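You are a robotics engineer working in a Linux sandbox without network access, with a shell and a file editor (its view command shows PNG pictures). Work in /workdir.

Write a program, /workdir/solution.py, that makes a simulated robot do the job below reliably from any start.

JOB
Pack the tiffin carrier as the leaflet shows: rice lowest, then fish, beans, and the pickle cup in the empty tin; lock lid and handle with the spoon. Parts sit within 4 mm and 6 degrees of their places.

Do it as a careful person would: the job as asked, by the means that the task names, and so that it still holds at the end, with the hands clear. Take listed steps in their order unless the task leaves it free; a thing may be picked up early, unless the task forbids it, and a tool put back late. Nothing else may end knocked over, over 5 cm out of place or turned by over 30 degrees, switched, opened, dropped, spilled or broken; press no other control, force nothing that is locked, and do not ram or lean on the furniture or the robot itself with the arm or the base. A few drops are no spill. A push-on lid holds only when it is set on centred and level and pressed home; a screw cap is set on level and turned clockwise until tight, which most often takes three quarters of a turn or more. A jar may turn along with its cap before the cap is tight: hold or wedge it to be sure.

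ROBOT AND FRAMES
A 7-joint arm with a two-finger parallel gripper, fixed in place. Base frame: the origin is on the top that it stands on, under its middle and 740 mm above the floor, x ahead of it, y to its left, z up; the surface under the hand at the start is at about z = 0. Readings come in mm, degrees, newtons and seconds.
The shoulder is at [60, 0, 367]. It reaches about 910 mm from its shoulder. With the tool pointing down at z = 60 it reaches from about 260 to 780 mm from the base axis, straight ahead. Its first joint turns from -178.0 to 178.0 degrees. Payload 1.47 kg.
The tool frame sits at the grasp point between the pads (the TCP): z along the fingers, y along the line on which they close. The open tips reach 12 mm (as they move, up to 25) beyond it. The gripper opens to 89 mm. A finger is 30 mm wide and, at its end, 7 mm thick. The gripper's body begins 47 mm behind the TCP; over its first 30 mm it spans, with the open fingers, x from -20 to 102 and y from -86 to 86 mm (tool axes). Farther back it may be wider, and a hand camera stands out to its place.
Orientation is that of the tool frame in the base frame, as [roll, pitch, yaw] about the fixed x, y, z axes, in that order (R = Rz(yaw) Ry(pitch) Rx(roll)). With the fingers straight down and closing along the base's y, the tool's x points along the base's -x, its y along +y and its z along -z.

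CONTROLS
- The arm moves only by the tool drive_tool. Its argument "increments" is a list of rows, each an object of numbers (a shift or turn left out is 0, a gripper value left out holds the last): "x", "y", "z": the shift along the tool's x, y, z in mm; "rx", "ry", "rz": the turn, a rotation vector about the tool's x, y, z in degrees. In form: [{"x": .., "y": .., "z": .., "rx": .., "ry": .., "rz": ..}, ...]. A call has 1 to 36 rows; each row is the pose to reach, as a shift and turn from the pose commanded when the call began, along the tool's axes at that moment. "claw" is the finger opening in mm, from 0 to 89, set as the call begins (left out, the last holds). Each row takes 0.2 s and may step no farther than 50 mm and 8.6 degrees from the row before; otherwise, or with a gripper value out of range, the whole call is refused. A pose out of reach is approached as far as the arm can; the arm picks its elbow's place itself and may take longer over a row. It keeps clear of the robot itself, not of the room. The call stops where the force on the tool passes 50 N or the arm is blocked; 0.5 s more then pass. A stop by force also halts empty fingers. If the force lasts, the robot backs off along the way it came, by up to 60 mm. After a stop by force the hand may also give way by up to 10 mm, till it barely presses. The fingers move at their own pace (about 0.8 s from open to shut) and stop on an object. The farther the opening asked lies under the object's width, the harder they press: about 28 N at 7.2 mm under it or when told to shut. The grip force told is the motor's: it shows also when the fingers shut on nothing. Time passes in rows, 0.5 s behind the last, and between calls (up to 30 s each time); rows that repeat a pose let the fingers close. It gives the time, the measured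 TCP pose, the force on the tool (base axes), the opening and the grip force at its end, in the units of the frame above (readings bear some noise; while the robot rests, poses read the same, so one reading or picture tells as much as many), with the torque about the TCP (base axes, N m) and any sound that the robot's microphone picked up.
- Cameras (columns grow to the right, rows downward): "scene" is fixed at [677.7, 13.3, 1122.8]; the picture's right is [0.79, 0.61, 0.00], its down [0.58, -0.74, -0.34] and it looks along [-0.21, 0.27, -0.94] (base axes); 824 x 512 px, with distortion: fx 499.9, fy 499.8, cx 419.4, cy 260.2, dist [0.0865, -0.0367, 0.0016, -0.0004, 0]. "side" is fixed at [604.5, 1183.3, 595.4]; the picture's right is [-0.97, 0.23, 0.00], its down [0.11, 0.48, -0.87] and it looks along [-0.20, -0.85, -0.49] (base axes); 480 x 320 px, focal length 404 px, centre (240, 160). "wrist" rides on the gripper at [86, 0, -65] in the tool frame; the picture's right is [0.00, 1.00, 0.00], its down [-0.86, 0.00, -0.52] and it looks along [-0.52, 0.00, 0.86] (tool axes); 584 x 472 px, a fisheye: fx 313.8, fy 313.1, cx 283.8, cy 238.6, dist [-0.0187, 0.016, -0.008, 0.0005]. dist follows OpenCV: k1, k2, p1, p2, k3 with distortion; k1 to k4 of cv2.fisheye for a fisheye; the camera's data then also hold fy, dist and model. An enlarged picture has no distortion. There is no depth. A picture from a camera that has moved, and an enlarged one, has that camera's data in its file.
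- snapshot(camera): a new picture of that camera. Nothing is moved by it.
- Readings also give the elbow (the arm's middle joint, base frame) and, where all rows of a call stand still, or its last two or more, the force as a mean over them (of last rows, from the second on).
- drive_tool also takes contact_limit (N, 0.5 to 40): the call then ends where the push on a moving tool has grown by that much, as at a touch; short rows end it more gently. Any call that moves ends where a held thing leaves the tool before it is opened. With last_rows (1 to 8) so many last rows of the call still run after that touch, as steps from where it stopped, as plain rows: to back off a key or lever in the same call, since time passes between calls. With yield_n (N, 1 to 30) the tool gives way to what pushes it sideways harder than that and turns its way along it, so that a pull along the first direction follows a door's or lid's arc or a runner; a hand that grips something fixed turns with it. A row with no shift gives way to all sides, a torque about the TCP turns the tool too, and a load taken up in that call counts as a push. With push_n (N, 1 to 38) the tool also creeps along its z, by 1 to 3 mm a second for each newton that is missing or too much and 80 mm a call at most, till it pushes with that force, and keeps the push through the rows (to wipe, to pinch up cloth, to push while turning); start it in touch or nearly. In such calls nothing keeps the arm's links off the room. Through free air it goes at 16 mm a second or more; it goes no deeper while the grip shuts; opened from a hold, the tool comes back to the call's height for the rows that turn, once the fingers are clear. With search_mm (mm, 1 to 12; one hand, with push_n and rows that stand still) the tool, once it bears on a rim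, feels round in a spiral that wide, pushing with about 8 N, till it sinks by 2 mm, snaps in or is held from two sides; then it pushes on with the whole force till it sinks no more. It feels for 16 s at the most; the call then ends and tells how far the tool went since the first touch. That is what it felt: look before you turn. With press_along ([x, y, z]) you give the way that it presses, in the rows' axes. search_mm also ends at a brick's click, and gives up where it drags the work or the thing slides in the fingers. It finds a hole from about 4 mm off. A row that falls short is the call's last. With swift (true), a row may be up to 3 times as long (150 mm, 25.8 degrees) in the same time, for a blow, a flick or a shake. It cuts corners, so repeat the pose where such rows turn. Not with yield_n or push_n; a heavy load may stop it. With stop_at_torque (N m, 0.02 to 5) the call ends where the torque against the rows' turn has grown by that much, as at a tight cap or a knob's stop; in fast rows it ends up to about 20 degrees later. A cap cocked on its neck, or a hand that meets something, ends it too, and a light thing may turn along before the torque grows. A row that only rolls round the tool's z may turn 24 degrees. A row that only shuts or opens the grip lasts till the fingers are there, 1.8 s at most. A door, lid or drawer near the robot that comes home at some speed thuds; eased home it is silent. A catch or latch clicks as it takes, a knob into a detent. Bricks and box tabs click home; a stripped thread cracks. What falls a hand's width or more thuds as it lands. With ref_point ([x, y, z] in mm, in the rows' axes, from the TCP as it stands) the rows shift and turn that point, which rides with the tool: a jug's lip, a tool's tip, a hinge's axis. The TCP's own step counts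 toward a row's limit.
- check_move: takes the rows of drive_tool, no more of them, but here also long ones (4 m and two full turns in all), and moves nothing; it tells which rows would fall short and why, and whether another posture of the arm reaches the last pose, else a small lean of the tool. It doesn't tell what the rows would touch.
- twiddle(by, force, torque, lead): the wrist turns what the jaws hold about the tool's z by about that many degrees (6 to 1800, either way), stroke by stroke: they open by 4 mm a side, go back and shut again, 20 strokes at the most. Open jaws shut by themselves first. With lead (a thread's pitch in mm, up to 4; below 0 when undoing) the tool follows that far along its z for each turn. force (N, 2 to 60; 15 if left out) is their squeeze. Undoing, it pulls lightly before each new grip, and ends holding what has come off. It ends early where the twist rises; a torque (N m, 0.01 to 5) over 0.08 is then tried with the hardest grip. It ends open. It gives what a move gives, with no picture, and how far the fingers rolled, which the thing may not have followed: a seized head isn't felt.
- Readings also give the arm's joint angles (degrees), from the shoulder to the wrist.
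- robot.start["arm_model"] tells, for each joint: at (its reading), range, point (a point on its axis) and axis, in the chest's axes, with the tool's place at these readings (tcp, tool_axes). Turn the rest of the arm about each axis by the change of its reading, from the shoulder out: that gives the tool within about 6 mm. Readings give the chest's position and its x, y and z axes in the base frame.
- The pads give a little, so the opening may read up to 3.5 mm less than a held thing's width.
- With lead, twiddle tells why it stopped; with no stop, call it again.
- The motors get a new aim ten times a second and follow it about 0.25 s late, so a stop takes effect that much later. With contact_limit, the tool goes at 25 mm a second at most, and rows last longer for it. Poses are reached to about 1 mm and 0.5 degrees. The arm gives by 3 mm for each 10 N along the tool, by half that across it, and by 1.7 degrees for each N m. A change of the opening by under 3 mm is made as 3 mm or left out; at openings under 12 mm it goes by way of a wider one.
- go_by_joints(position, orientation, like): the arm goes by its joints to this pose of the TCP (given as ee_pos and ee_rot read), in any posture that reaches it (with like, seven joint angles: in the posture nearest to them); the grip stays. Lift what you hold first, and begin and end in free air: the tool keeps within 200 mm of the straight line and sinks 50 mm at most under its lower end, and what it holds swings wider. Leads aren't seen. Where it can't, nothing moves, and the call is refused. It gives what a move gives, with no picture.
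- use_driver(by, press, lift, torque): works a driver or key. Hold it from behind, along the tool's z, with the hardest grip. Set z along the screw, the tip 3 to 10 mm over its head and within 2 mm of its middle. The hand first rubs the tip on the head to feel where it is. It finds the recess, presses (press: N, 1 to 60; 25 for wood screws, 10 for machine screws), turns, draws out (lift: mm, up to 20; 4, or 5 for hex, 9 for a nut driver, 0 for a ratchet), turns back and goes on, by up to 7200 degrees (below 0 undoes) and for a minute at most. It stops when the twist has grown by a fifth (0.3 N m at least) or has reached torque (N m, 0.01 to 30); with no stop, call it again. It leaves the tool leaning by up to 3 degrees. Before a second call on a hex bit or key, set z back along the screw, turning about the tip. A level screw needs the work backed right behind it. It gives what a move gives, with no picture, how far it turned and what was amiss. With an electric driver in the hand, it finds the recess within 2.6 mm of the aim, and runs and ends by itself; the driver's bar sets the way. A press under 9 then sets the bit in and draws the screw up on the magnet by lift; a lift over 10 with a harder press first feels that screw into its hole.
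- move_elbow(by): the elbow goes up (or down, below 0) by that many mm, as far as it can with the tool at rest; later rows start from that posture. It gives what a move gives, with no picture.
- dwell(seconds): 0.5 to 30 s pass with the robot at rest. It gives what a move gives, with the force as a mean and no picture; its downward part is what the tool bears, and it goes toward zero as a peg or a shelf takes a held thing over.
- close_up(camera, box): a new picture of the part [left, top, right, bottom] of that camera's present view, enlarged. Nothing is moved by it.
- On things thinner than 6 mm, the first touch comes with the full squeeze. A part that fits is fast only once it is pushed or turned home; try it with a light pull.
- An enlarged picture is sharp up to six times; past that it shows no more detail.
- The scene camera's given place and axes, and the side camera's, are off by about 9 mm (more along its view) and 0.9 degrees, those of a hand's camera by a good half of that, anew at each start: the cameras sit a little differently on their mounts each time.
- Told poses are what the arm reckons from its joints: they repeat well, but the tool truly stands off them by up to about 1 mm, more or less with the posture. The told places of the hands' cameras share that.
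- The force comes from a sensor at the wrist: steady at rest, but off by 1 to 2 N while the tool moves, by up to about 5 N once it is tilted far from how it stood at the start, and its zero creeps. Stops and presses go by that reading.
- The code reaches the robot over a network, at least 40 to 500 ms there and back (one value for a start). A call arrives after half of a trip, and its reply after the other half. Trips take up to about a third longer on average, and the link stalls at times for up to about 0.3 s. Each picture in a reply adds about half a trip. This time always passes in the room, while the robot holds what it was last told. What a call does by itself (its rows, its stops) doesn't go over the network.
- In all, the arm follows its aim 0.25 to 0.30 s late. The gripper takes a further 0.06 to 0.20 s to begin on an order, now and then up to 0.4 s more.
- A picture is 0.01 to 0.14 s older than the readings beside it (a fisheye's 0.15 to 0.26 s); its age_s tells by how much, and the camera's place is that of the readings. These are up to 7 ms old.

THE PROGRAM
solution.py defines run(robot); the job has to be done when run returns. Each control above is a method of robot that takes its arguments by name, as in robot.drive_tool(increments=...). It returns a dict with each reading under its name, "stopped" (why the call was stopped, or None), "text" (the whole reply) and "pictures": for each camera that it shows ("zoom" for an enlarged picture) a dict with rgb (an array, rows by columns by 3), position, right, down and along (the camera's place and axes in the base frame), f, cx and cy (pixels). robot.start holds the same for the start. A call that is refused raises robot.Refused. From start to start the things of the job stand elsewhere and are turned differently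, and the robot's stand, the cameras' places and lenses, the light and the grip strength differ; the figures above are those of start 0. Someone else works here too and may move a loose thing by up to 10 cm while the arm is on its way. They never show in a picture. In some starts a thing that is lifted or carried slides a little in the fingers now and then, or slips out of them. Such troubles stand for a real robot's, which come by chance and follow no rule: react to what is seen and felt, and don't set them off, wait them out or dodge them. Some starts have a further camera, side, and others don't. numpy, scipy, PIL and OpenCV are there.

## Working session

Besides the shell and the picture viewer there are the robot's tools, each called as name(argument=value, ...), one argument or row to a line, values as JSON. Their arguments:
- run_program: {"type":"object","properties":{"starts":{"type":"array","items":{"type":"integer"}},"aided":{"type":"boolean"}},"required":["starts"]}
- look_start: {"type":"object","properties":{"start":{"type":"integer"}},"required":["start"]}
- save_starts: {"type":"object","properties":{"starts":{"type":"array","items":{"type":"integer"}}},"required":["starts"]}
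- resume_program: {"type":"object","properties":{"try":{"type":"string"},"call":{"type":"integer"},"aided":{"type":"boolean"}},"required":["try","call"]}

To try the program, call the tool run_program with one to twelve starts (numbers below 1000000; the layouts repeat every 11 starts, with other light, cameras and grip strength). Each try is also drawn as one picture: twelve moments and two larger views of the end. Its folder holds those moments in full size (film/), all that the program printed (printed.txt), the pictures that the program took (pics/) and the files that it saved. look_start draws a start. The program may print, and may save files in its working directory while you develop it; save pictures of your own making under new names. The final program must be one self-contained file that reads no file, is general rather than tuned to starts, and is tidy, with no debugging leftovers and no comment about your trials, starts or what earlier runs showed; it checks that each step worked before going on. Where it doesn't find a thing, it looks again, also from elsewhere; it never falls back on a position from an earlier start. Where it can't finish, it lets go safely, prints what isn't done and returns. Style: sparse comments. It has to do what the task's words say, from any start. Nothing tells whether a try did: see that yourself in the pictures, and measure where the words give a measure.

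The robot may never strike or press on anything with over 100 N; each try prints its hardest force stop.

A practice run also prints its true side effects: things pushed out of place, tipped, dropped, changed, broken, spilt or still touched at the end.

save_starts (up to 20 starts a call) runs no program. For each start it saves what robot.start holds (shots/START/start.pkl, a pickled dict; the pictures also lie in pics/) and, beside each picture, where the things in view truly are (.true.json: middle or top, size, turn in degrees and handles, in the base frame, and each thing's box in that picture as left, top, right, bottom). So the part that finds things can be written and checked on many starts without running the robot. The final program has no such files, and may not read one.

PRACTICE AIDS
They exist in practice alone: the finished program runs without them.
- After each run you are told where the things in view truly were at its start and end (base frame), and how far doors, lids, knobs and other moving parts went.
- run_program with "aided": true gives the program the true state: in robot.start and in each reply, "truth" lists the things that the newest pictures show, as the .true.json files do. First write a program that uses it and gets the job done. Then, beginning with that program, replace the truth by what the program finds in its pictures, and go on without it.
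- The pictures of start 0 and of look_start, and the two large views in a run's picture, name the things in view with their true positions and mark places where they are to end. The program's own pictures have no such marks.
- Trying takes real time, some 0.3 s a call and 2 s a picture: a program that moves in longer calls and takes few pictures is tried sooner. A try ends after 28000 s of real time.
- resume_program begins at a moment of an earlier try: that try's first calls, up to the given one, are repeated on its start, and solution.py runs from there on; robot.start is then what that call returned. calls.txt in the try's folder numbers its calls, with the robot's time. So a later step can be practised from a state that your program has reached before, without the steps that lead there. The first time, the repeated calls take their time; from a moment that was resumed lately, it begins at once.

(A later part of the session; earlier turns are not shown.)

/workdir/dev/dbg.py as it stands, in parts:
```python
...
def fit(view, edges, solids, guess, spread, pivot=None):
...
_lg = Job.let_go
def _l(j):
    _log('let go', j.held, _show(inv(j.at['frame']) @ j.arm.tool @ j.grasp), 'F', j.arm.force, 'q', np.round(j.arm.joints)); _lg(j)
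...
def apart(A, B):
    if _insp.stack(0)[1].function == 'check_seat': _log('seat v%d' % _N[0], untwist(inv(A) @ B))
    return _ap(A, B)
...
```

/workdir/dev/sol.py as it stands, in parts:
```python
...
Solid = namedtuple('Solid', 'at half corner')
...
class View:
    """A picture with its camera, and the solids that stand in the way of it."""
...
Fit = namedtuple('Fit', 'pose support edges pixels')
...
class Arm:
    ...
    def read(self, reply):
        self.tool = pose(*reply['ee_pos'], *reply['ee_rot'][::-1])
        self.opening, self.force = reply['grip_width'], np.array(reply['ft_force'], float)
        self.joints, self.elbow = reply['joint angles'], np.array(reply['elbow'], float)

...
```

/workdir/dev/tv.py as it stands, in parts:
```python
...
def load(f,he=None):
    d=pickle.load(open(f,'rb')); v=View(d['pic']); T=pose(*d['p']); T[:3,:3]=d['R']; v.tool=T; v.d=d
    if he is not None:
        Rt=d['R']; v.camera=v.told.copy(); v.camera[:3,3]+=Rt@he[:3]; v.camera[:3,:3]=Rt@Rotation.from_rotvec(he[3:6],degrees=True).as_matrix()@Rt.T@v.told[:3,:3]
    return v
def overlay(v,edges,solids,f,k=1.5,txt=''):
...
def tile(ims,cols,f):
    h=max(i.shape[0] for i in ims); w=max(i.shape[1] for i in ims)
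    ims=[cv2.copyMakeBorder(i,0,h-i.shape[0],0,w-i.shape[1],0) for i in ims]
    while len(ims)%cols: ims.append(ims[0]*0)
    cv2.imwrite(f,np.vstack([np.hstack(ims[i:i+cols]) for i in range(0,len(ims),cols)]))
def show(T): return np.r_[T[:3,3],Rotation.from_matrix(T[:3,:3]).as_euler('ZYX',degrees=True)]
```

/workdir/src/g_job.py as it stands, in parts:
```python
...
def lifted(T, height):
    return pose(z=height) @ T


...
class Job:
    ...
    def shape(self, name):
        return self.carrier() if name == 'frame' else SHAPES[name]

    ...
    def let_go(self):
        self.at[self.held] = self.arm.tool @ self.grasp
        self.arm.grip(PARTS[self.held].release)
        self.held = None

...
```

```bash
cd /workdir; cat src/g_job.py; cat dev/dbg.py dev/build.py
```

```text
# ------------------------------------------------------------------ the job

def hold(x, y, z, depth, yaw=0, lean=0, roll=0):
    """Tool pose that has a thing's point (x, y, z) between the pads, depth beyond the TCP."""
    return pose(x, y, z, yaw, lean, 180 + roll) @ pose(z=-depth)


def lifted(T, height):
    return pose(z=height) @ T


# seat: height in the carrier; then the jaws' opening before, during (asked and read) and after the grip.
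Part = namedtuple('Part', 'seat opening squeeze width release grips')
TIN_GRIPS = [hold(0, y, 45 + abs(lean) / 6, 9, yaw, lean) for y, yaw, lean in product((-47.4, 47.4), (0, 180), (0, 9, -9))]
PARTS = {
    **{name: Part(4 + 40 * i, 26, 0, 5.5, 18, TIN_GRIPS) for i, name in enumerate(('rice', 'fish', 'beans', 'empty'))},
    'cup': Part(129, 68, 41, 48, 57, [hold(0, 0, 22, 14, *a) for a in product(range(0, 360, 30), (0, 14, -14))]),
    'lid': Part(164, 40, 0, 17.6, 34, [hold(0, 0, 20 + abs(lean) / 4, 19, yaw, lean)
                                       for yaw, lean in product(range(0, 360, 30), (0, 12, -12))]),
    'handle': Part(177, 40, 0, 16.8, 34, [hold(0, 0, 52, 14, *a) for a in
                                          product((0, 180), (0, 14, -14, 27, -27), (0, 14, -14, 27, -27))]),
    'spoon': Part(186, 50, 0, 28.7, 42, [hold(72.4, 0, 7, 14, 0, 15)]),
}
SPOON_SHIFT, REST_HEIGHT, SURE = 14.5, 14.2, 0.42
UPRIGHTS = SHAPES['frame'].solids[1:]


def threaded(side, pitch, depth):
    """The spoon on the carrier with its tip depth past the near window; it levels out as it goes in."""
    return (pose(yaw=side) @ pose(54.7, 0, 193.8, pitch=pitch * np.clip(1 - depth / 40, 0, 1))
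            @ pose(93.2 - depth, 0, -6.25))


class Job:
    def __init__(self, robot):
        self.robot, self.arm = robot, Arm(robot)
        self.at, self.packed = {}, {}
        self.held, self.grasp = None, None
        self.rest = None

    # ---- what is where

    def carrier(self):
        """The frame with what is packed on it."""
        frame = SHAPES['frame']
        top = [name for name in self.packed if name != 'cup'][-1:]
        top += ['lid'] * (top == ['handle'])
        round_top = [name for name in self.packed if name not in ('cup', 'handle', 'spoon')][-1:]
        patches = [(colour, z + PARTS[name].seat, points) for name in round_top
                   for colour, z, points in SHAPES[name].patches if colour != 'plain']
        return Shape(np.vstack([frame.edges, *(shifted(SHAPES[name].edges, self.packed[name]) for name in top)]),
                     frame.solids + [s for name, T in self.packed.items() for s in moved(SHAPES[name].solids, T)],
                     patches or frame.patches)

    def shape(self, name):
        return self.carrier() if name == 'frame' else SHAPES[name]

    def load(self):
        return moved(SHAPES[self.held].solids, self.grasp) if self.held else []

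    def around(self, *skip, wish=30):
        wishes = dict(frame=wish, leaflet=45)
        return [(STAND, 25)] + [(moved(self.shape(name).solids, T), wishes.get(name, 25))
                                for name, T in self.at.items() if name not in (*skip, self.held)]

    def room(self):
        return Room(self.around(wish=80) + [(TABLE, 90)], self.arm.opening, self.load())

    def travel(self, goal):
        self.arm.travel(goal, self.room())

    def candidates(self, view, name):
        shape = self.shape(name)
        heights = (REST_HEIGHT, 0) if name == 'spoon' else (0,)
        return [found for z in heights for found in view.search(shape.patches, shape.turns, z, 8 if name == 'leaflet' else 4)]

    def survey(self):
        """Rough places of all loose things, from as many lookouts as it takes."""
        names = [name for name in SHAPES if name not in self.packed and name != self.held]
        middle, found = polar(self.at['frame'])[0], []
        for turn in (-20, 20, -45, 0):
            lookout = from_polar([middle + turn, 450, 380, 0, -20, 0])[0]
            if self.held:
                lookout = from_polar([middle + turn, 450, 380, 0, *polar(self.arm.tool)[4:]])[0]
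            self.travel(lookout)
            if not self.held:
                self.arm.untangle()
            near, far = ({name: self.candidates(view, name) for name in names}
                         for view in (self.arm.snapshot(self.load()), self.arm.scene()))
            offsets = [near[n][0][1][:3, 3] - far[n][0][1][:3, 3] for n in names if near[n][0][0] > 0.5 < far[n][0][0]]
            offsets = [offset for offset in offsets if norm(offset) < 50]
            offset = pose(*np.median(offsets, 0)) if offsets else np.eye(4)
            found += [(score, name, T) for name in names for score, T in near[name]]
            found += [(score, name, offset @ T) for name in names for score, T in far[name]]
            best = {}
            for score, name, T in sorted(found, key=lambda item: -item[0]):
                if name not in best and all(norm(T[:2, 3] - other[:2, 3]) > 45 for _, other in best.values()):
                    best[name] = score, T
            for name, (score, T) in best.items():
                known = name in self.at and self.at[name][0, 0] != 1 and norm(self.at[name][:2, 3] - T[:2, 3]) < 15
                if score > 0.3 and not known:
                    self.at[name] = T
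            if len(best) == len(names) and min(score for score, _ in best.values()) > 0.55:
                return

    def viewpoint(self, name, spins=(0, 60, -60, 120, -120), angle=14):
        """A tool pose from which the hand camera sees the thing at that angle from the fingers."""
        target = self.at[name] @ pose(z=110 if name == 'frame' else 25)
        bearing, room, options = polar(target)[0], self.room(), []
        for spin, lean, far in product(spins, (-14, 0, 14, -28), (0, 60)):
            tool = (pose(*target[:3, 3], bearing + spin, lean, 180) @ pose(pitch=-angle)
                    @ pose(z=-(310 if name == 'frame' else 270) - far) @ pose(pitch=angle) @ pose(*-self.arm.mount[:3, 3]))
            options.append((room.cost(tool) + ((lean + angle) / 45) ** 2 + far / 400, tool))
        return min(options, key=lambda option: option[0])[1]

    def measure(self, name, spread=3.0, any_turn=False):
        """Fits a standing thing in a close-up from where the hand is."""
        shape, guess = self.shape(name), self.at[name]
        view = self.arm.close_up(apply(guess, shape.edges[:, :3]), 8 + 2 * spread, self.load())
        if name != 'frame' and 'frame' in self.at:
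            view.blockers += moved(self.carrier().solids if guess[2, 3] < 20 else UPRIGHTS, self.at['frame'])
        if any_turn and len(shape.turns) == 1 and name != 'cup':
            guess, spread = fit_any_turn(view, shape.edges, shape.solids, guess).pose, 1.5
        result = fit(view, shape.edges, shape.solids, guess, [spread, spread, 0.7, 0, 0, spread * (name != 'cup')])
        if name == 'frame' and self.packed and result.support > SURE:
            result = fit(view, SHAPES['frame'].edges, shape.solids, result.pose, [1, 1, 0.5, 0, 0, 1])
        if result.support > SURE:
            self.at[name] = lifted(result.pose, guess[2, 3] - result.pose[2, 3])
        return view, result

    def spot(self, name):
        """Looks for the thing from where the hand is, near its last known place first."""
        last = self.at[name]
        found = [(score - norm(T[:2, 3] - last[:2, 3]) / 1000, T)
                 for score, T in self.candidates(self.arm.snapshot(self.load()), name) if score > 0.3]
        for _, T in sorted(found, key=lambda item: -item[0])[:2]:
            self.at[name] = T
            if self.measure(name, 5, any_turn=True)[1].support > SURE:
                return True
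        self.at[name] = last
        return False

    def find(self, name):
        for attempt in range(3):
            if attempt or name not in self.at:
                self.survey()
            if name in self.at:
                self.travel(self.viewpoint(name))
                if self.spot(name):
                    return
        raise Trouble(f'the {name} is not to be seen')

    def calibrate(self):
        """Finds how the hand camera really sits on its mount, from views of the bare frame."""
        shape, shots = SHAPES['frame'], []
        for spin, angle in ((0, 22), (95, 22), (95, 6), (-95, 14)):
            self.travel(self.viewpoint('frame', (spin,), angle))
            view = self.arm.close_up(apply(self.at['frame'], shape.edges[:, :3]), 25)
            rough = fit(view, shape.edges, shape.solids, self.at['frame'], [5, 5, 3, 0.5, 0.5, 2])
            shots.append((view, fit(view, shape.edges, shape.solids, rough.pose, [1, 1, 2, 0.5, 0.5, 0.5])))
            if shots[-1][1].support < SURE:
                raise Trouble('the frame has moved')

        def misses(x):
            rows = [x[:6] / [3, 3, 4, 0.5, 0.5, 0.5]]
            for view, result in shots:
                frame = self.at['frame'] @ pose(x[6], x[7], 0, x[8])
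                seen = inv(view.camera) @ result.pose
                error = untwist(inv(frame @ pose(z=110)) @ view.told @ twist(x[:6]) @ seen @ pose(z=110))
                rows.append(error / [0.4, 0.4, 0.6, 0.15, 0.15, 0.2])
            return np.concatenate(rows)
        solution = least_squares(misses, np.zeros(9), loss='soft_l1')
        if np.abs(solution.fun).max() > 8:
            raise Trouble('the frame has moved')
        self.arm.correction = twist(solution.x[:6])
        self.at['frame'] = self.at['frame'] @ pose(*solution.x[6:8], 0, solution.x[8])

    # ---- taking

    def placings(self, name, grasp):
        """Ways to bring a part held like this to its seat, as (cost, its poses on the carrier from first to last)."""
        part, frame = PARTS[name], self.at['frame']
        room = Room(self.around('frame', name) + [(moved(UPRIGHTS, frame), 15)], part.release)
        if name == 'spoon':
            ways = [(-pitch / 40, [threaded(side, pitch, depth) for depth in (-22, 0, 20, 40, 147.9 - SPOON_SHIFT)])
                    for side, pitch in product((0, 180), (0, -8, -15, -22))]
        else:
            ways = [(0, [pose(z=z, yaw=yaw) for z in (222, 180, part.seat)])
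                    for yaw in range(0, 360, 30 if name == 'cup' else 180)]
        return sorted(((extra + room.cost(*(frame @ T @ inv(grasp) for T in way)), way) for extra, way in ways),
                      key=lambda option: option[0])

    def pick_cost(self, name, at, grip):
        obstacles = self.around(name) if at[2, 3] < 20 else self.around(name, 'frame') + [(moved(UPRIGHTS, self.at['frame']), 15)]
        tool = at @ grip
        lean = np.degrees(np.arccos(np.clip(-grip[2, 2], -1, 1)))
        return Room(obstacles, PARTS[name].opening).cost(tool, tool @ pose(z=-45), lifted(tool, 20)) + lean / 40

    def best_grip(self, name, at):
        options = sorted(((self.pick_cost(name, at, grip), grip) for grip in PARTS[name].grips), key=lambda o: o[0])
        return min(((cost + self.placings(name, inv(grip))[0][0], grip) for cost, grip in options[:12]), key=lambda o: o[0])

    def reach_down(self, name, grip, opening):
        """Puts the open fingers at their place on the thing, after a last look."""
        arm = self.arm
        arm.grip(opening)
        self.travel(self.at[name] @ grip @ pose(z=-45))
        if self.measure(name)[1].support < SURE:
            raise Trouble(f'the {name} has moved')
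        goal = self.at[name] @ grip
        arm.settle(goal @ pose(z=-45))
        if not arm.line(goal, 4, contact_limit=4):
            raise Trouble(f'the fingers met something at the {name}')

    def take(self, name, grip):
        arm, part = self.arm, PARTS[name]
        self.reach_down(name, grip, part.opening)
        arm.grip(part.squeeze)
        if abs(arm.opening - part.width) > 3:
            arm.grip(part.opening)
            raise Trouble(f'the fingers missed the {name}')
        self.held, self.grasp = name, inv(grip)
        height = self.at[name][2, 3]
        arm.line(lifted(arm.tool, 20 if height < 20 else 222 - height), 6)
        self.check_grasp()

    def still_held(self):
        return abs(self.arm.opening - PARTS[self.held].width) < 3

    def check_grasp(self):
        """Measures how the part sits in the fingers; gives how far that has changed."""
        arm, shape = self.arm, SHAPES[self.held]
        if not self.still_held():
            raise Trouble(f'the {self.held} slipped out')
        guess = arm.tool @ self.grasp
        view = arm.close_up(apply(guess, shape.edges[:, :3]), 12)
        results = [fit(view, shape.edges, shape.solids, guess, np.multiply([2, 0.7, 2, 1, 2, 1.5], wide), arm.tool)
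                   for wide in (0.5, 1.5, 3)]
        result = max(results, key=lambda r: r.support - 0.004 * apart(guess, r.pose)[0])
        result = fit(view, shape.edges, shape.solids, result.pose, [1, 0.5, 1, 0.7, 1, 1], arm.tool)
        if result.support < SURE:
            raise Trouble(f'the {self.held} is not seen in the fingers')
        self.grasp = inv(arm.tool) @ result.pose
        return norm(apply(guess, shape.edges[:, :3]) - apply(result.pose, shape.edges[:, :3]), axis=1).max()

    def drag_nearer(self, name):
        """Draws a tin that is beyond a proper grip toward the base, with the fingers loosely round its wall."""
        at = self.at[name]
        out = pose(*at[:3, 3], polar(at)[0])
        options = []
        for yaw, roll in ((90, -26), (-90, 26)):
            grip = inv(at) @ out @ hold(-50, 0, 45, 9, yaw, 0, roll)
            room = Room(self.around(name), 26, moved(SHAPES[name].solids, inv(grip)))
            for swerve, way in product((0, 20, -20, 40, -40), (130, 100, 70, 45)):
                shift = pose(*(out @ pose(yaw=swerve))[:3, 0] * -way)
                path = [pose(*shift[:3, 3] * part) @ at @ grip for part in (0, 0.5, 1)]
                left = max(0, polar(shift @ at)[1] - 680)
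                options.append((room.cost(*path) + left / 30 + abs(swerve) / 200, grip, shift))
        cost, grip, shift = min(options, key=lambda option: option[0])
        if cost >= BLOCKED:
            raise Trouble(f'the {name} is out of reach')
        self.reach_down(name, grip, 26)
        self.arm.line(shift @ self.arm.tool, 4, contact_limit=8)
        self.arm.line(self.arm.tool @ pose(z=-50), 8)
        self.at[name] = shift @ at

    def return_spoon(self):
        """Lays the spoon on its rest the way round in which it can be taken for locking."""
        homes = [self.rest, self.rest @ pose(x=-26, yaw=180)]
        grips = [hold(72.4, 0, 7, 14, yaw, lean) for yaw, lean in product((0, 180), (0, 12, -12))]
        cost, grip, home = min(((self.pick_cost('spoon', self.at['spoon'], grip) + self.pick_cost('spoon', home, grip)
                                 + self.best_grip('spoon', home)[0], grip, home) for grip, home in product(grips, homes)),
                               key=lambda option: option[0])
        if cost >= BLOCKED:
            raise Trouble('the spoon is out of reach')
        self.take('spoon', grip)
        self.set_down(home)

    # ---- placing

    def let_go(self):
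        self.at[self.held] = self.arm.tool @ self.grasp
        self.arm.grip(PARTS[self.held].release)
        self.held = None

    def set_down(self, place):
        arm = self.arm
        self.travel(lifted(place, 20) @ inv(self.grasp))
        self.check_grasp()
        arm.settle(lifted(place, 20) @ inv(self.grasp))
        arm.line(lifted(place, -0.5) @ inv(self.grasp), 2, contact_limit=3)
        self.let_go()
        self.at[self.held or 'spoon'] = place
        arm.line(arm.tool @ pose(z=-45), 8)

    def sight(self, above):
        """Measures the frame afresh, from a place near this tool pose where the load doesn't hide it."""
        for attempt in range(3):
            if attempt:
                self.survey()
            carrier, frame, room, options = self.carrier(), self.at['frame'], self.room(), []
            points = apply(frame, SHAPES['frame'].edges[::3, :3])
            for x, y, z in product((20, 50, 80), (-70, -35, 0, 35, 70), (15, 45)):
                tool = above.copy()
                tool[:3, 3] = (pose(*frame[:2, 3], above[2, 3] + z, heading(above)) @ pose(-x, -y))[:3, 3]
                seen = self.arm.preview(tool, self.load()).sees(points, moved(carrier.solids, frame)).mean()
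                options.append((0.3 * room.cost(tool) - 4 * seen + apart(tool, above)[0] / 200, tool))
            self.travel(min(options, key=lambda option: option[0])[1])
            if self.measure('frame')[1].support > SURE or self.spot('frame'):
                return
        raise Trouble('the frame is not to be seen')

    def aim(self, place):
        """Brings the held part to a pose on the carrier, following any slide in the fingers."""
        for _ in range(3):
            self.arm.settle(self.at['frame'] @ place @ inv(self.grasp), 8)
            if self.check_grasp() < 0.8:
                break
        self.arm.settle(self.at['frame'] @ place @ inv(self.grasp), 8)

    def approach(self, name):
        """Carries the held part to the start of its way into the carrier; gives that way."""
        for _ in range(3):
            frame = self.at['frame']
            cost, way = self.placings(name, self.grasp)[0]
            if cost >= BLOCKED:
                raise Trouble(f'no way to bring the {name} into the carrier')
            self.sight(frame @ (pose(z=250, yaw=heading(way[0])) if name == 'spoon' else way[0]) @ inv(self.grasp))
            self.check_grasp()
            if max(apart(frame, self.at['frame'])) < 10:
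                if name == 'spoon':
                    self.travel(self.at['frame'] @ way[0] @ inv(self.grasp))
                self.aim(way[0])
                return way
        raise Trouble('the frame keeps moving')

    def lower(self, name):
        """Lowers the held part over the uprights onto its seat and lets it go."""
        arm = self.arm
        for _ in range(4):
            top, _, seat = self.approach(name)
            start, goal = arm.tool, self.at['frame'] @ seat @ inv(self.grasp)
            legs = [(max(165 - seat[2, 3], 8), 3, 4), (8, 5, 4), (-4, 1.5, 5)]
            for height, step, limit in legs:
                if not arm.line(lifted(goal, height), step, contact_limit=limit):
                    break
            if not self.still_held():
                raise Trouble(f'the {name} slipped out')
            if (arm.tool @ self.grasp)[2, 3] > seat[2, 3] + 2:
                self.check_grasp()
            seated = (arm.tool @ self.grasp)[2, 3] < seat[2, 3] + 2
            if seated:
                self.let_go()
            arm.line(lifted(arm.tool, start[2, 3] - arm.tool[2, 3]), 12 if seated else 5)
            if seated:
                return seat
        raise Trouble(f'the {name} does not go down')

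    def lock(self):
        """Slides the held spoon through both windows and lets it go."""
        arm = self.arm
        for _ in range(4):
            way = self.approach('spoon')
            side, pitch = wrap(heading(way[-1]), 360), polar(way[0])[4]
            self.aim_at_window(way[0], side)
            done = [-22]

            def push(depth, step, limit=3):
                path = [self.at['frame'] @ threaded(side, pitch, d) @ inv(self.grasp)
                        for d in np.linspace(done[-1], depth, int(abs(depth - done[-1]) / step) + 2)[1:]]
                done.append(depth)
                return arm.drive(path, contact_limit=limit)
            free = arm.force
            for depth, step in ((-6, 4), (12, 1.5), (100, 3), (122, 1.5), (147.9 - SPOON_SHIFT, 2)):
                if not push(depth, step) or norm((arm.force - free)[:2]) > 2.5:
                    break
                if depth in (-6, 100):
                    self.aim(threaded(side, pitch, depth))
            else:
                arm.line(lifted(arm.tool, -1.2), 1)
                self.let_go()
                arm.line(arm.tool @ pose(z=-45), 6)
                return pose(z=PARTS['spoon'].seat, yaw=side) @ pose(SPOON_SHIFT)
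            done.append(93.2 + 54.7 - (inv(self.at['frame'] @ pose(yaw=side)) @ arm.tool @ self.grasp)[0, 3])
            push(-22, 3, 15)
        raise Trouble('the spoon does not go through')

    def aim_at_window(self, place, side):
        """Measures the near window in the same view as the spoon's tip, and lines them up."""
        window = self.at['frame'] @ pose(yaw=side) @ pose(54.7, 0, 194)
        view = self.arm.close_up(window[None, :3, 3], 32, self.load())
        result = fit(view, SHAPES['frame'].edges, self.carrier().solids, self.at['frame'], [0.3, 1.5, 1.5, 0, 0, 0], window)
        if result.support > SURE:
            self.at['frame'] = result.pose
        self.arm.settle(self.at['frame'] @ place @ inv(self.grasp), 4)

    def check_seat(self, name, seat):
        """Looks at the carrier from above; the part counts as packed only if it sits at its place."""
        shape = SHAPES[name]
        self.at['frame'] = lifted(self.at['frame'], -self.at['frame'][2, 3])
        self.packed[name] = seat
        del self.at[name]
        self.travel(self.viewpoint('frame'))
        frame = self.measure('frame')[1]
        del self.packed[name]
        place = (frame.pose if frame.support > SURE else self.at['frame']) @ seat
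        view = self.arm.close_up(apply(place, shape.edges[:, :3]), 12)
        view.blockers += moved(UPRIGHTS, self.at['frame'])
        if name == 'spoon':
            view.blockers += moved(SHAPES['handle'].solids[1:], self.at['frame'] @ self.packed['handle'])
        result = fit(view, shape.edges, shape.solids, place, [2, 2, 2, 1.5, 1.5, 2 * (name != 'cup')])
        shift, turn = apart(place, result.pose)
        if result.support < SURE or shift > 3.5 or turn > 5:
            self.at[name] = result.pose
            raise Trouble(f'the {name} does not sit at its place')
        self.packed[name] = seat

    # ---- the steps

    def prepare(self):
        arm = self.arm
        arm.line(lifted(arm.tool, 380 - arm.tool[2, 3]), 20)
        score, T = self.candidates(View(self.robot.start['pictures']['scene']), 'frame')[0]
        self.at['frame'] = T if score > 0.5 else pose(*arm.tool[:2, 3])
        self.survey()
        self.persist(lambda: (self.find('frame'), self.calibrate()))

    def pack(self, name):
        for _ in range(4):
            self.find(name)
            if name == 'spoon' and self.rest is None:
                self.rest = self.at[name]
            cost, grip = self.best_grip(name, self.at[name])
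            if cost < BLOCKED:
                self.take(name, grip)
                return self.check_seat(name, self.lock() if name == 'spoon' else self.lower(name))
            if name == 'spoon':
                self.return_spoon()
            elif PARTS[name].grips is TIN_GRIPS:
                self.drag_nearer(name)
            else:
                break
        raise Trouble(f'the {name} is out of reach')

    def persist(self, step):
        for tries_left in range(4, -1, -1):
            try:
                return step()
            except (Trouble, self.robot.Refused) as trouble:
                print(f'Trouble: {trouble}.')
                self.free_hand()
                if not tries_left:
                    raise

    def free_hand(self):
        """Sets down what is still held where it was taken, and draws the hand back."""
        arm = self.arm
        if self.held and self.still_held():
            self.set_down(self.at[self.held])
        elif self.held:
            self.at[self.held] = pose(*(arm.tool @ self.grasp)[:2, 3])
            self.held = None
        if self.room().clearance(arm.tool[None])[0, :-3].min() < 10:
            arm.line(arm.tool @ pose(z=-50), 8)


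def run(robot):
    job = Job(robot)
    try:
        job.prepare()
        for name in PARTS:
            job.persist(lambda: job.pack(name))
        print('The carrier is packed and locked.')
    except (Trouble, robot.Refused) as trouble:
        print(f'Not done ({trouble}):', ', '.join(name for name in PARTS if name not in job.packed))
# ---- development tracing (never part of the final file)
import pickle as _pk, time as _time, inspect as _insp, traceback as _tb
np.set_printoptions(precision=1, suppress=True, linewidth=200)
_N = [0]; _J = [None]; _TRUTH = {}; _T0 = _time.time(); _CLK = [0, 0]
_SH = {'carrier frame': 'frame', 'rice tin': 'rice', 'chilli fish tin': 'fish', 'bean tin': 'beans', 'empty tin': 'empty', 'pickle cup': 'cup', 'carrier lid': 'lid', 'carrying handle': 'handle', 'locking spoon': 'spoon', 'leaflet': 'leaflet'}
def _show(T): return np.r_[T[:3, 3], Rotation.from_matrix(T[:3, :3]).as_euler('ZYX', degrees=True)]
def _log(*a): print('[%d %.0f]' % (_CLK[1], _CLK[0]), *a)
class _Robot:
    def __init__(s, r): s.r = r; s.start = r.start; s.Refused = r.Refused
    def __getattr__(s, k):
        def f(**kw):
            r = getattr(s.r, k)(**kw); _CLK[0] = r.get('clock', _CLK[0]); _CLK[1] += 1
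            for t in r.get('truth') or []:
                if t['name'] in _SH: _TRUTH[_SH[t['name']]] = (t['centre'][:2], t['foot_top_z'][0], t['yaw'], t['tilt'])
            if r.get('stopped') or 'short' in r.get('text', '') or 'sound' in r.get('text', '') or 'heard' in r.get('text', ''):
                _log('  !', k, r.get('stopped'), [l for l in r['text'].split('\n') if 'short' in l or 'sound' in l or 'heard' in l], r['ee_pos'], 'F', r['ft_force'], 'w', r['grip_width'], 'q', np.round(r['joint angles']))
            if k in ('move_elbow', 'go_by_joints'): _log('  ', k, np.round(r['joint angles']))
            return r
        return f
_fit = fit
def fit(view, edges, solids, guess, spread, pivot=None):
    r = _fit(view, edges, solids, guess, spread, pivot)
    who = [f.function for f in _insp.stack(0)[1:4] if f.function[0] not in '<_']
    if not hasattr(view, 'n'):
        _N[0] += 1; view.n = _N[0]; view.fits = []
    view.fits.append(dict(edges=edges, solids=[tuple(s) for s in solids], guess=guess, spread=spread, pivot=pivot, fit=tuple(r), who=who))
    p = dict(view.picture); p['rgb'] = cv2.imencode('.jpg', p['rgb'], [1, 98, cv2.IMWRITE_JPEG_SAMPLING_FACTOR, cv2.IMWRITE_JPEG_SAMPLING_FACTOR_444])[1]
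    j = _J[0]
    _pk.dump(dict(pic=p, camera=view.camera, blockers=[tuple(s) for s in view.blockers], fits=view.fits, tool=j.arm.tool, held=j.held, packed=list(j.packed), truth=dict(_TRUTH)), open('v%03d.pkl' % view.n, 'wb'))
    view.last = r
    return r
def _wrap(cls, name, after):
    old = getattr(cls, name)
    def new(self, *a, **k):
        try: r = old(self, *a, **k)
        except Trouble as e:
            _log('  x', name, e); raise
        after(self, r, *a, **k); return r
    setattr(cls, name, new)
def _m(j, r, name, *a, **k): _log('measure', name, 'v%d' % getattr(r[0], 'n', 0), '%.2f' % r[1].support, _show(r[1].pose)[:4], _TRUTH.get(name, ''))
_wrap(Job, 'measure', _m)
_wrap(Job, 'survey', lambda j, r: _log('survey', {n: (T[:2, 3].round().tolist(), round(heading(T))) for n, T in j.at.items()}))
_wrap(Job, 'calibrate', lambda j, r: _log('calib', untwist(j.arm.correction) * [1, 1, 1, 10, 10, 10], _show(j.at['frame'])[:4]))
_wrap(Job, 'check_grasp', lambda j, r: _log('grasp', j.held, 'v%d' % _N[0], 'd=%.1f' % r, 'off', untwist(j.grasp @ j._grip), 'at', _show(j.arm.tool @ j.grasp), _TRUTH.get(j.held, ''), 'F', j.arm.force, 'w', j.arm.opening))
_take = Job.take
def _t(j, name, grip):
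    j._grip = grip; _log('take', name, 'polar', polar(j.at[name] @ grip)); return _take(j, name, grip)
Job.take = _t
_lg = Job.let_go
def _l(j):
    _log('let go', j.held, _show(inv(j.at['frame']) @ j.arm.tool @ j.grasp), 'F', j.arm.force, 'q', np.round(j.arm.joints)); _lg(j)
Job.let_go = _l
_ap = apart
def apart(A, B):
    if _insp.stack(0)[1].function == 'check_seat': _log('seat v%d' % _N[0], untwist(inv(A) @ B))
    return _ap(A, B)
_wrap(Job, 'aim_at_window', lambda j, r, *a: _log('window v%d' % _N[0], _show(j.at['frame'])[:4], 'polar', polar(j.arm.tool)))
_wrap(Job, 'drag_nearer', lambda j, r, n: _log('dragged', _show(j.at[n])[:4]))
_cand = Job.candidates
def _c(j, view, name):
    r = _cand(j, view, name)
    if not hasattr(view, 'sc'):
        view.sc = []; _N[0] += 1; view.k = _N[0]
        p = dict(view.picture); p['rgb'] = cv2.imencode('.jpg', p['rgb'], [1, 98, cv2.IMWRITE_JPEG_SAMPLING_FACTOR, cv2.IMWRITE_JPEG_SAMPLING_FACTOR_444])[1]
        _pk.dump(dict(pic=p, camera=view.camera, blockers=[tuple(s) for s in view.blockers], fits=[], tool=j.arm.tool, held=j.held, packed=list(j.packed), truth=dict(_TRUTH)), open('v%03d.pkl' % view.k, 'wb'))
    view.sc.append('%s %.2f' % (name, r[0][0]))
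    if name == 'leaflet' or 'spot' in [f.function for f in _insp.stack(0)[1:3]]: _log('search v%d' % view.k, view.picture.get('model'), *view.sc)
    return r
Job.candidates = _c
_init = Job.__init__
def _i(j, robot): _J[0] = j; _init(j, robot)
Job.__init__ = _i
_run = run
def run(robot):
    try: _run(_Robot(robot))
    except Exception: print(_tb.format_exc())
    _log('real time %.0f' % (_time.time() - _T0))
import glob,sys
s='\n'.join(open(f).read().rstrip('\n')+'\n' for f in sorted(glob.glob('/workdir/src/*.py')))
s=s.replace('\n\n# -----','\n\n\n# -----').replace('\n\n\n\n','\n\n\n').replace('\n\n\n\n','\n\n\n')
open('/workdir/dev/sol.py','w').write(s)
if len(sys.argv)>1:
    if sys.argv[1]!='final': s+='\n\n'+open(sys.argv[1]).read()
    open('/workdir/solution.py','w').write(s)
```

```bash
cd /workdir; cat dev/tv.py; cat dev/mont.py; cat dev/lay.py; ls runs/011_start0 runs/011_start0/film | head -80
```

```text
import sys,pickle,time; sys.path.insert(0,'/workdir/dev')
from sol import *; from lay import layout,SH
np.set_printoptions(precision=2,suppress=True,linewidth=170)
def load(f,he=None):
    d=pickle.load(open(f,'rb')); v=View(d['pic']); T=pose(*d['p']); T[:3,:3]=d['R']; v.tool=T; v.d=d
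    if he is not None:
        Rt=d['R']; v.camera=v.told.copy(); v.camera[:3,3]+=Rt@he[:3]; v.camera[:3,:3]=Rt@Rotation.from_rotvec(he[3:6],degrees=True).as_matrix()@Rt.T@v.told[:3,:3]
    return v
def overlay(v,edges,solids,f,k=1.5,txt=''):
    im=cv2.resize(v.picture['rgb'][:,:,::-1],None,fx=k,fy=k,interpolation=cv2.INTER_CUBIC)
    e=shifted(edges,f.pose); e=e[v.sees(e[:,:3],moved(solids,f.pose))]
    if len(e):
        uv,n,s=trace(v,e)
        for p in uv: cv2.circle(im,tuple(np.round(((p+.5)*k-.5)*16).astype(int)),10,(0,0,255),-1,cv2.LINE_AA,4)
    if len(f.edges):
        for p in trace(v,shifted(f.edges,f.pose))[0]: cv2.circle(im,tuple(np.round(((p+.5)*k-.5)*16).astype(int)),10,(255,255,0),-1,cv2.LINE_AA,4)
    cv2.putText(im,txt+' %.2f'%f.support,(4,18),0,.6,(0,255,255),2)
    return im
def tile(ims,cols,f):
    h=max(i.shape[0] for i in ims); w=max(i.shape[1] for i in ims)
    ims=[cv2.copyMakeBorder(i,0,h-i.shape[0],0,w-i.shape[1],0) for i in ims]
    while len(ims)%cols: ims.append(ims[0]*0)
    cv2.imwrite(f,np.vstack([np.hstack(ims[i:i+cols]) for i in range(0,len(ims),cols)]))
def show(T): return np.r_[T[:3,3],Rotation.from_matrix(T[:3,:3]).as_euler('ZYX',degrees=True)]
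import sys,cv2,numpy as np
# mont.py out cols width files...
out,cols,w=sys.argv[1],int(sys.argv[2]),int(sys.argv[3])
ims=[]
for f in sys.argv[4:]:
    im=cv2.imread(f)
    im=cv2.resize(im,(w,int(im.shape[0]*w/im.shape[1])),interpolation=cv2.INTER_AREA if w<im.shape[1] else cv2.INTER_CUBIC)
    cv2.putText(im,f[-40:],(4,14),0,0.45,(0,255,255),1)
    ims.append(im)
h=max(i.shape[0] for i in ims)
ims=[np.vstack([i,np.zeros((h-i.shape[0],w,3),np.uint8)]) for i in ims]
while len(ims)%cols: ims.append(ims[0]*0)
cv2.imwrite(out,np.vstack([np.hstack(ims[i:i+cols]) for i in range(0,len(ims),cols)]))
import pickle,json,numpy as np,glob
def truth(s):
    out={}
    for f in glob.glob(f'/workdir/shots/{s}/pics/*.true.json'):
        t=json.load(open(f)); t=t if isinstance(t,list) else t.get('things',t)
        for x in t: out[x['name']]=x
    return out
SH={'carrier frame':'frame','rice tin':'rice','chilli fish tin':'fish','bean tin':'beans','empty tin':'empty','pickle cup':'cup','carrier lid':'lid','carrying handle':'handle','locking spoon':'spoon','leaflet':'leaflet','spoon rest':'rest'}
def layout(k):
    out={}
    for s in range(k%11,51,11):
        for n,x in truth(s).items():
            if n in SH: out[SH[n]]=np.array(x['centre'][:2]+[x['yaw']],float)
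    return out
if __name__=='__main__':
    w=lambda a:(a+180)%360-180
    for k in range(11):
        L=layout(k); o=[]
        for n in 'frame rice fish beans empty cup lid handle spoon leaflet'.split():
            if n not in L: o.append(n+' ?'); continue
            x,y,a=L[n]; az=np.degrees(np.arctan2(y,x-60)); o.append('%s %d/%d/%d'%(n[:3],np.hypot(x-60,y),az,w(a-az)))
        print(k,' | '.join(o))
    P=[pickle.load(open(f'shots/{s}/start.pkl','rb')) for s in range(51)]
    p=np.array([d['ee_pos'] for d in P]); print(p.min(0),p.max(0)); print(np.hypot(p[:,0]-60,p[:,1]).min(),np.hypot(p[:,0]-60,p[:,1]).max())
    q=np.array([d['joint angles'] for d in P]); print(q.min(0),q.max(0)); print({tuple(np.round(np.abs(d['ee_rot']))) for d in P})
    print(sum('side' in d['pictures'] for d in P))
    c=np.array([d['pictures']['scene']['position'] for d in P]); print(c.min(0),c.max(0))
    c=np.array([d['pictures']['scene']['along'] for d in P]); print(c.min(0),c.max(0))
    print(np.array([[d['pictures']['wrist'][k] for k in('f','cx','cy')] for d in P]).std(0), {d['pictures']['wrist']['rgb'].shape for d in P},{d['pictures']['scene']['rgb'].shape for d in P},{d['pictures']['scene'].get('model') for d in P},{d['pictures']['wrist'].get('model') for d in P})
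    print(np.array([d['pictures']['wrist']['f'] for d in P]))
    from scipy.spatial.transform import Rotation as Rot
    c=np.array([Rot.from_euler('xyz',d['ee_rot'],degrees=True).as_matrix().T@(np.array(d['pictures']['wrist']['position'])-d['ee_pos']) for d in P]); print(c.min(0),c.max(0))
    c=np.array([Rot.from_euler('xyz',d['ee_rot'],degrees=True).as_matrix().T@(np.array(d['pictures']['wrist']['along'])) for d in P]); print(c.min(0),c.max(0))
runs/011_start0:
calls.txt
film
film.png
pics
printed.txt
solution.py
v001.pkl
v002.pkl
v003.pkl
v004.pkl
v005.pkl
v006.pkl
v007.pkl
v008.pkl
v009.pkl
v010.pkl
v011.pkl
v012.pkl
v013.pkl
v014.pkl
v015.pkl
v016.pkl
v017.pkl
v018.pkl
v019.pkl
v020.pkl
v021.pkl
v022.pkl
v023.pkl
v024.pkl
v025.pkl
v026.pkl
v027.pkl
v028.pkl
v029.pkl
v030.pkl
v031.pkl
v032.pkl
v033.pkl
v034.pkl
v035.pkl
v036.pkl
v037.pkl

runs/011_start0/film:
00_0s.png
01_28s.png
02_49s.png
03_69s.png
04_92s.png
05_113s.png
06_128s.png
07_160s.png
08_179s.png
09_218s.png
10_247s.png
11_278s.png
```

View /workdir/start0/pics/000_scene.png

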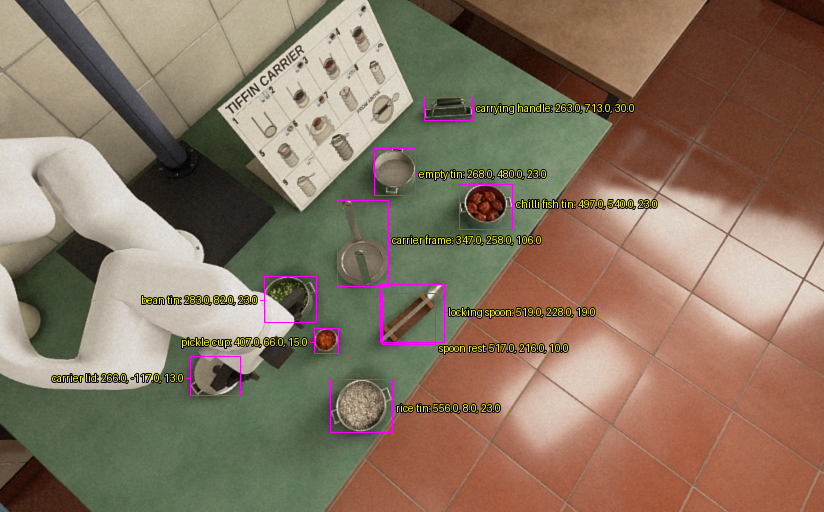

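```bash
cd /workdir; cat > dev/vv.py <<'EOF'
import sys,pickle,glob; sys.path.insert(0,'/workdir/dev')
from tv import *
def loadv(run,n):
    d=pickle.load(open(glob.glob(f'/workdir/runs/{run}*/v{n:03d}.pkl')[0],'rb'))
    p=dict(d['pic']); p['rgb']=cv2.imdecode(p['rgb'],1)
    v=View(p,blockers=[Solid(*s) for s in d['blockers']]); v.camera=d['camera']; v.d=d
    for f in d['fits']:
        f['solids']=[Solid(*s) for s in f['solids']]; f['fit']=Fit(*f['fit'])
    return v
if __name__=='__main__':
    run=sys.argv[1]; ims=[]
    for a in sys.argv[2:]:
        n,_,i=a.partition(':'); v=loadv(run,int(n)); F=v.d['fits']
        k=min(760/v.size[0],620/v.size[1])
        if F and i!='r':
            f=F[int(i or -1)]; ims.append(overlay(v,f['edges'],f['solids'],f['fit'],k,f"v{n} {f['who'][0]}"))
            print(n,f['who'],show(f['guess']),show(f['fit'].pose),f['fit'].support)
        else: ims.append(cv2.resize(v.picture['rgb'][:,:,::-1],None,fx=k,fy=k,interpolation=cv2.INTER_CUBIC))
    tile(ims,min(len(ims),2),'/workdir/pics/o.png')
EOF
python3 dev/vv.py 011 25 24 21 23
```

```text
25 ['check_seat', 'pack'] [347.69 258.41   4.12 -37.48   0.     0.  ] [347.74 258.57   0.08 -38.32  -0.16  -0.12] 0.6327899852410397
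24 ['measure', 'new', 'check_seat'] [347.63 258.4    0.04 142.46   0.     0.  ] [347.69 258.41   0.12 142.52   0.     0.  ] 0.6868135502594658
21 ['check_grasp', 'new', 'approach'] [282.05 251.37 259.22 -36.73  -2.14   1.6 ] [282.01 251.32 259.12 -36.75  -2.1    1.55] 0.6622364357530097
23 ['check_grasp', 'new', 'aim'] [347.04 258.   221.68 -37.17  -0.11   0.2 ] [347.04 258.   221.68 -37.17  -0.11   0.2 ] 0.7419040105675565
```

View /workdir/pics/o.png

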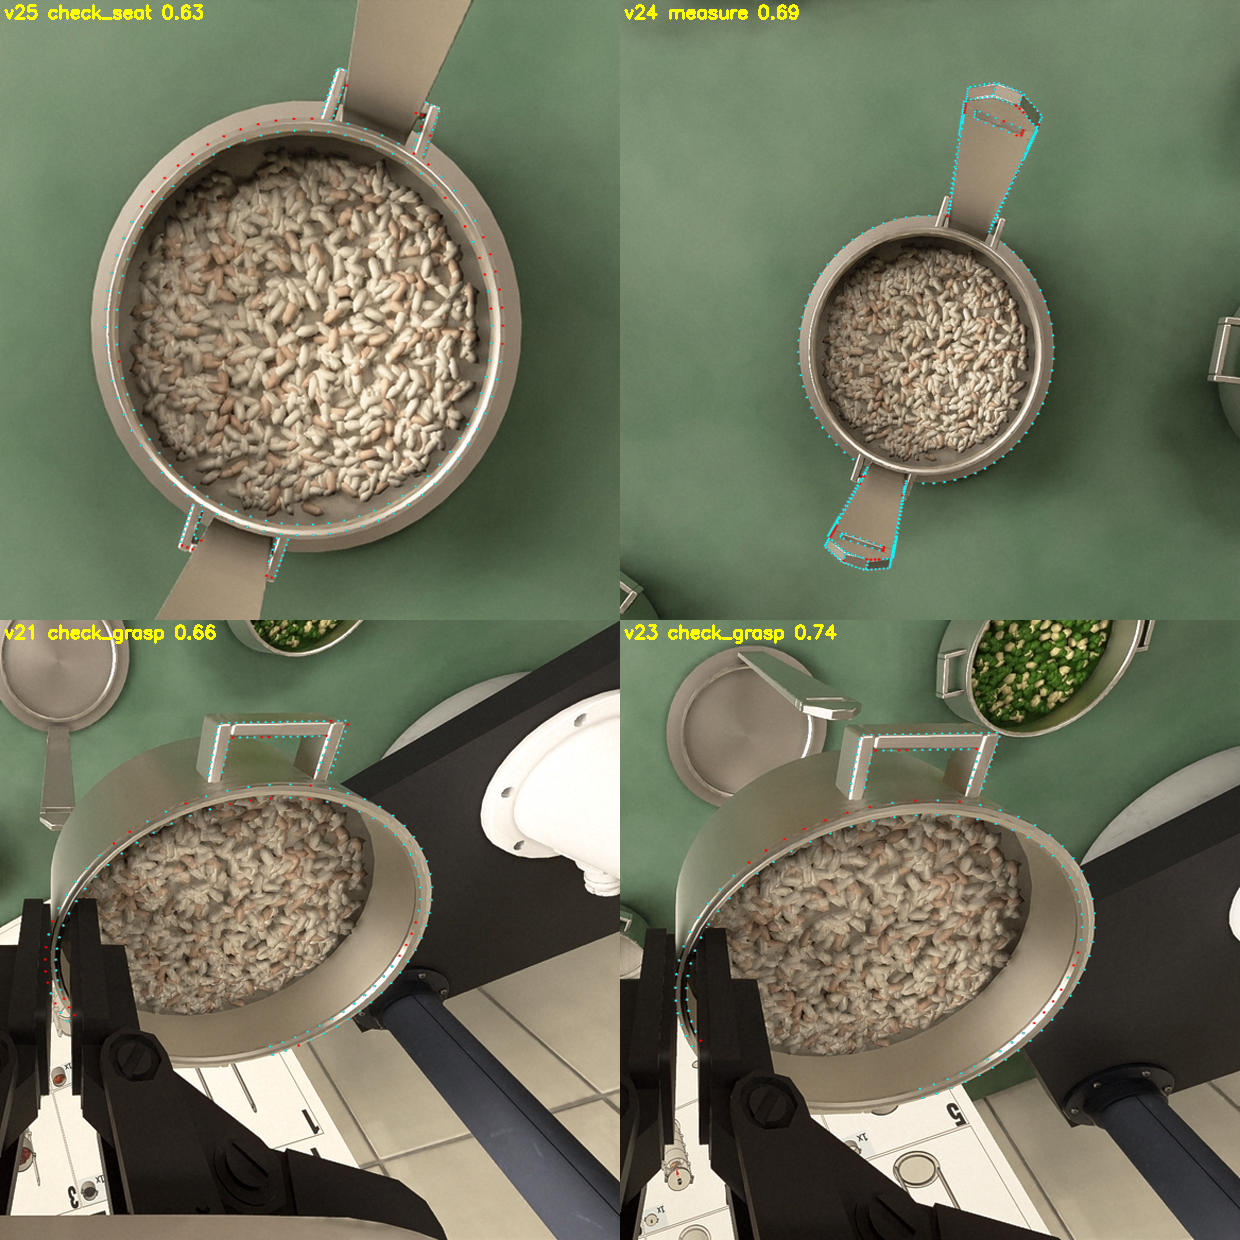

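```bash
cd /workdir; python3 - <<'EOF'
import re
p='src/g_job.py'; s=open(p).read()
s=s.replace("""        result = fit(view, shape.edges, shape.solids, place, [2, 2, 2, 1.5, 1.5, 2 * (name != 'cup')])
        shift, turn = apart(place, result.pose)""","""        result = fit(view, shape.edges, shape.solids, place, [2, 2, 0.3, 1, 1, 2 * (name != 'cup')])
        shift, turn = apart(place, result.pose)""")
s=s.replace("""        results = [fit(view, shape.edges, shape.solids, guess, np.multiply([2, 0.7, 2, 1, 2, 1.5], wide), arm.tool)
                   for wide in (0.5, 1.5, 3)]
""","""        results = [fit(view, shape.edges, shape.solids, lifted(guess, -drop), np.multiply([2, 0.7, 2, 1, 2, 1.5], wide), arm.tool)
                   for drop, wide in ((0, 0.5), (0, 1.5), (4, 1), (8, 1), (4, 3))]
""")
s=s.replace("""        self.let_go()
        self.at[self.held or 'spoon'] = place
""","""        self.let_go(place)
""")
s=s.replace("""    def let_go(self):
        self.at[self.held] = self.arm.tool @ self.grasp
""","""    def let_go(self, place=None):
        self.at[self.held] = self.arm.tool @ self.grasp if place is None else place
""")
open(p,'w').write(s)
p='dev/dbg.py'; s=open(p).read()
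s=s.replace("def _l(j):","def _l(j, *a):").replace("_lg(j)","_lg(j, *a)")
open(p,'w').write(s)
EOF
python3 dev/build.py dev/dbg.py
```

```text
(no output)
```

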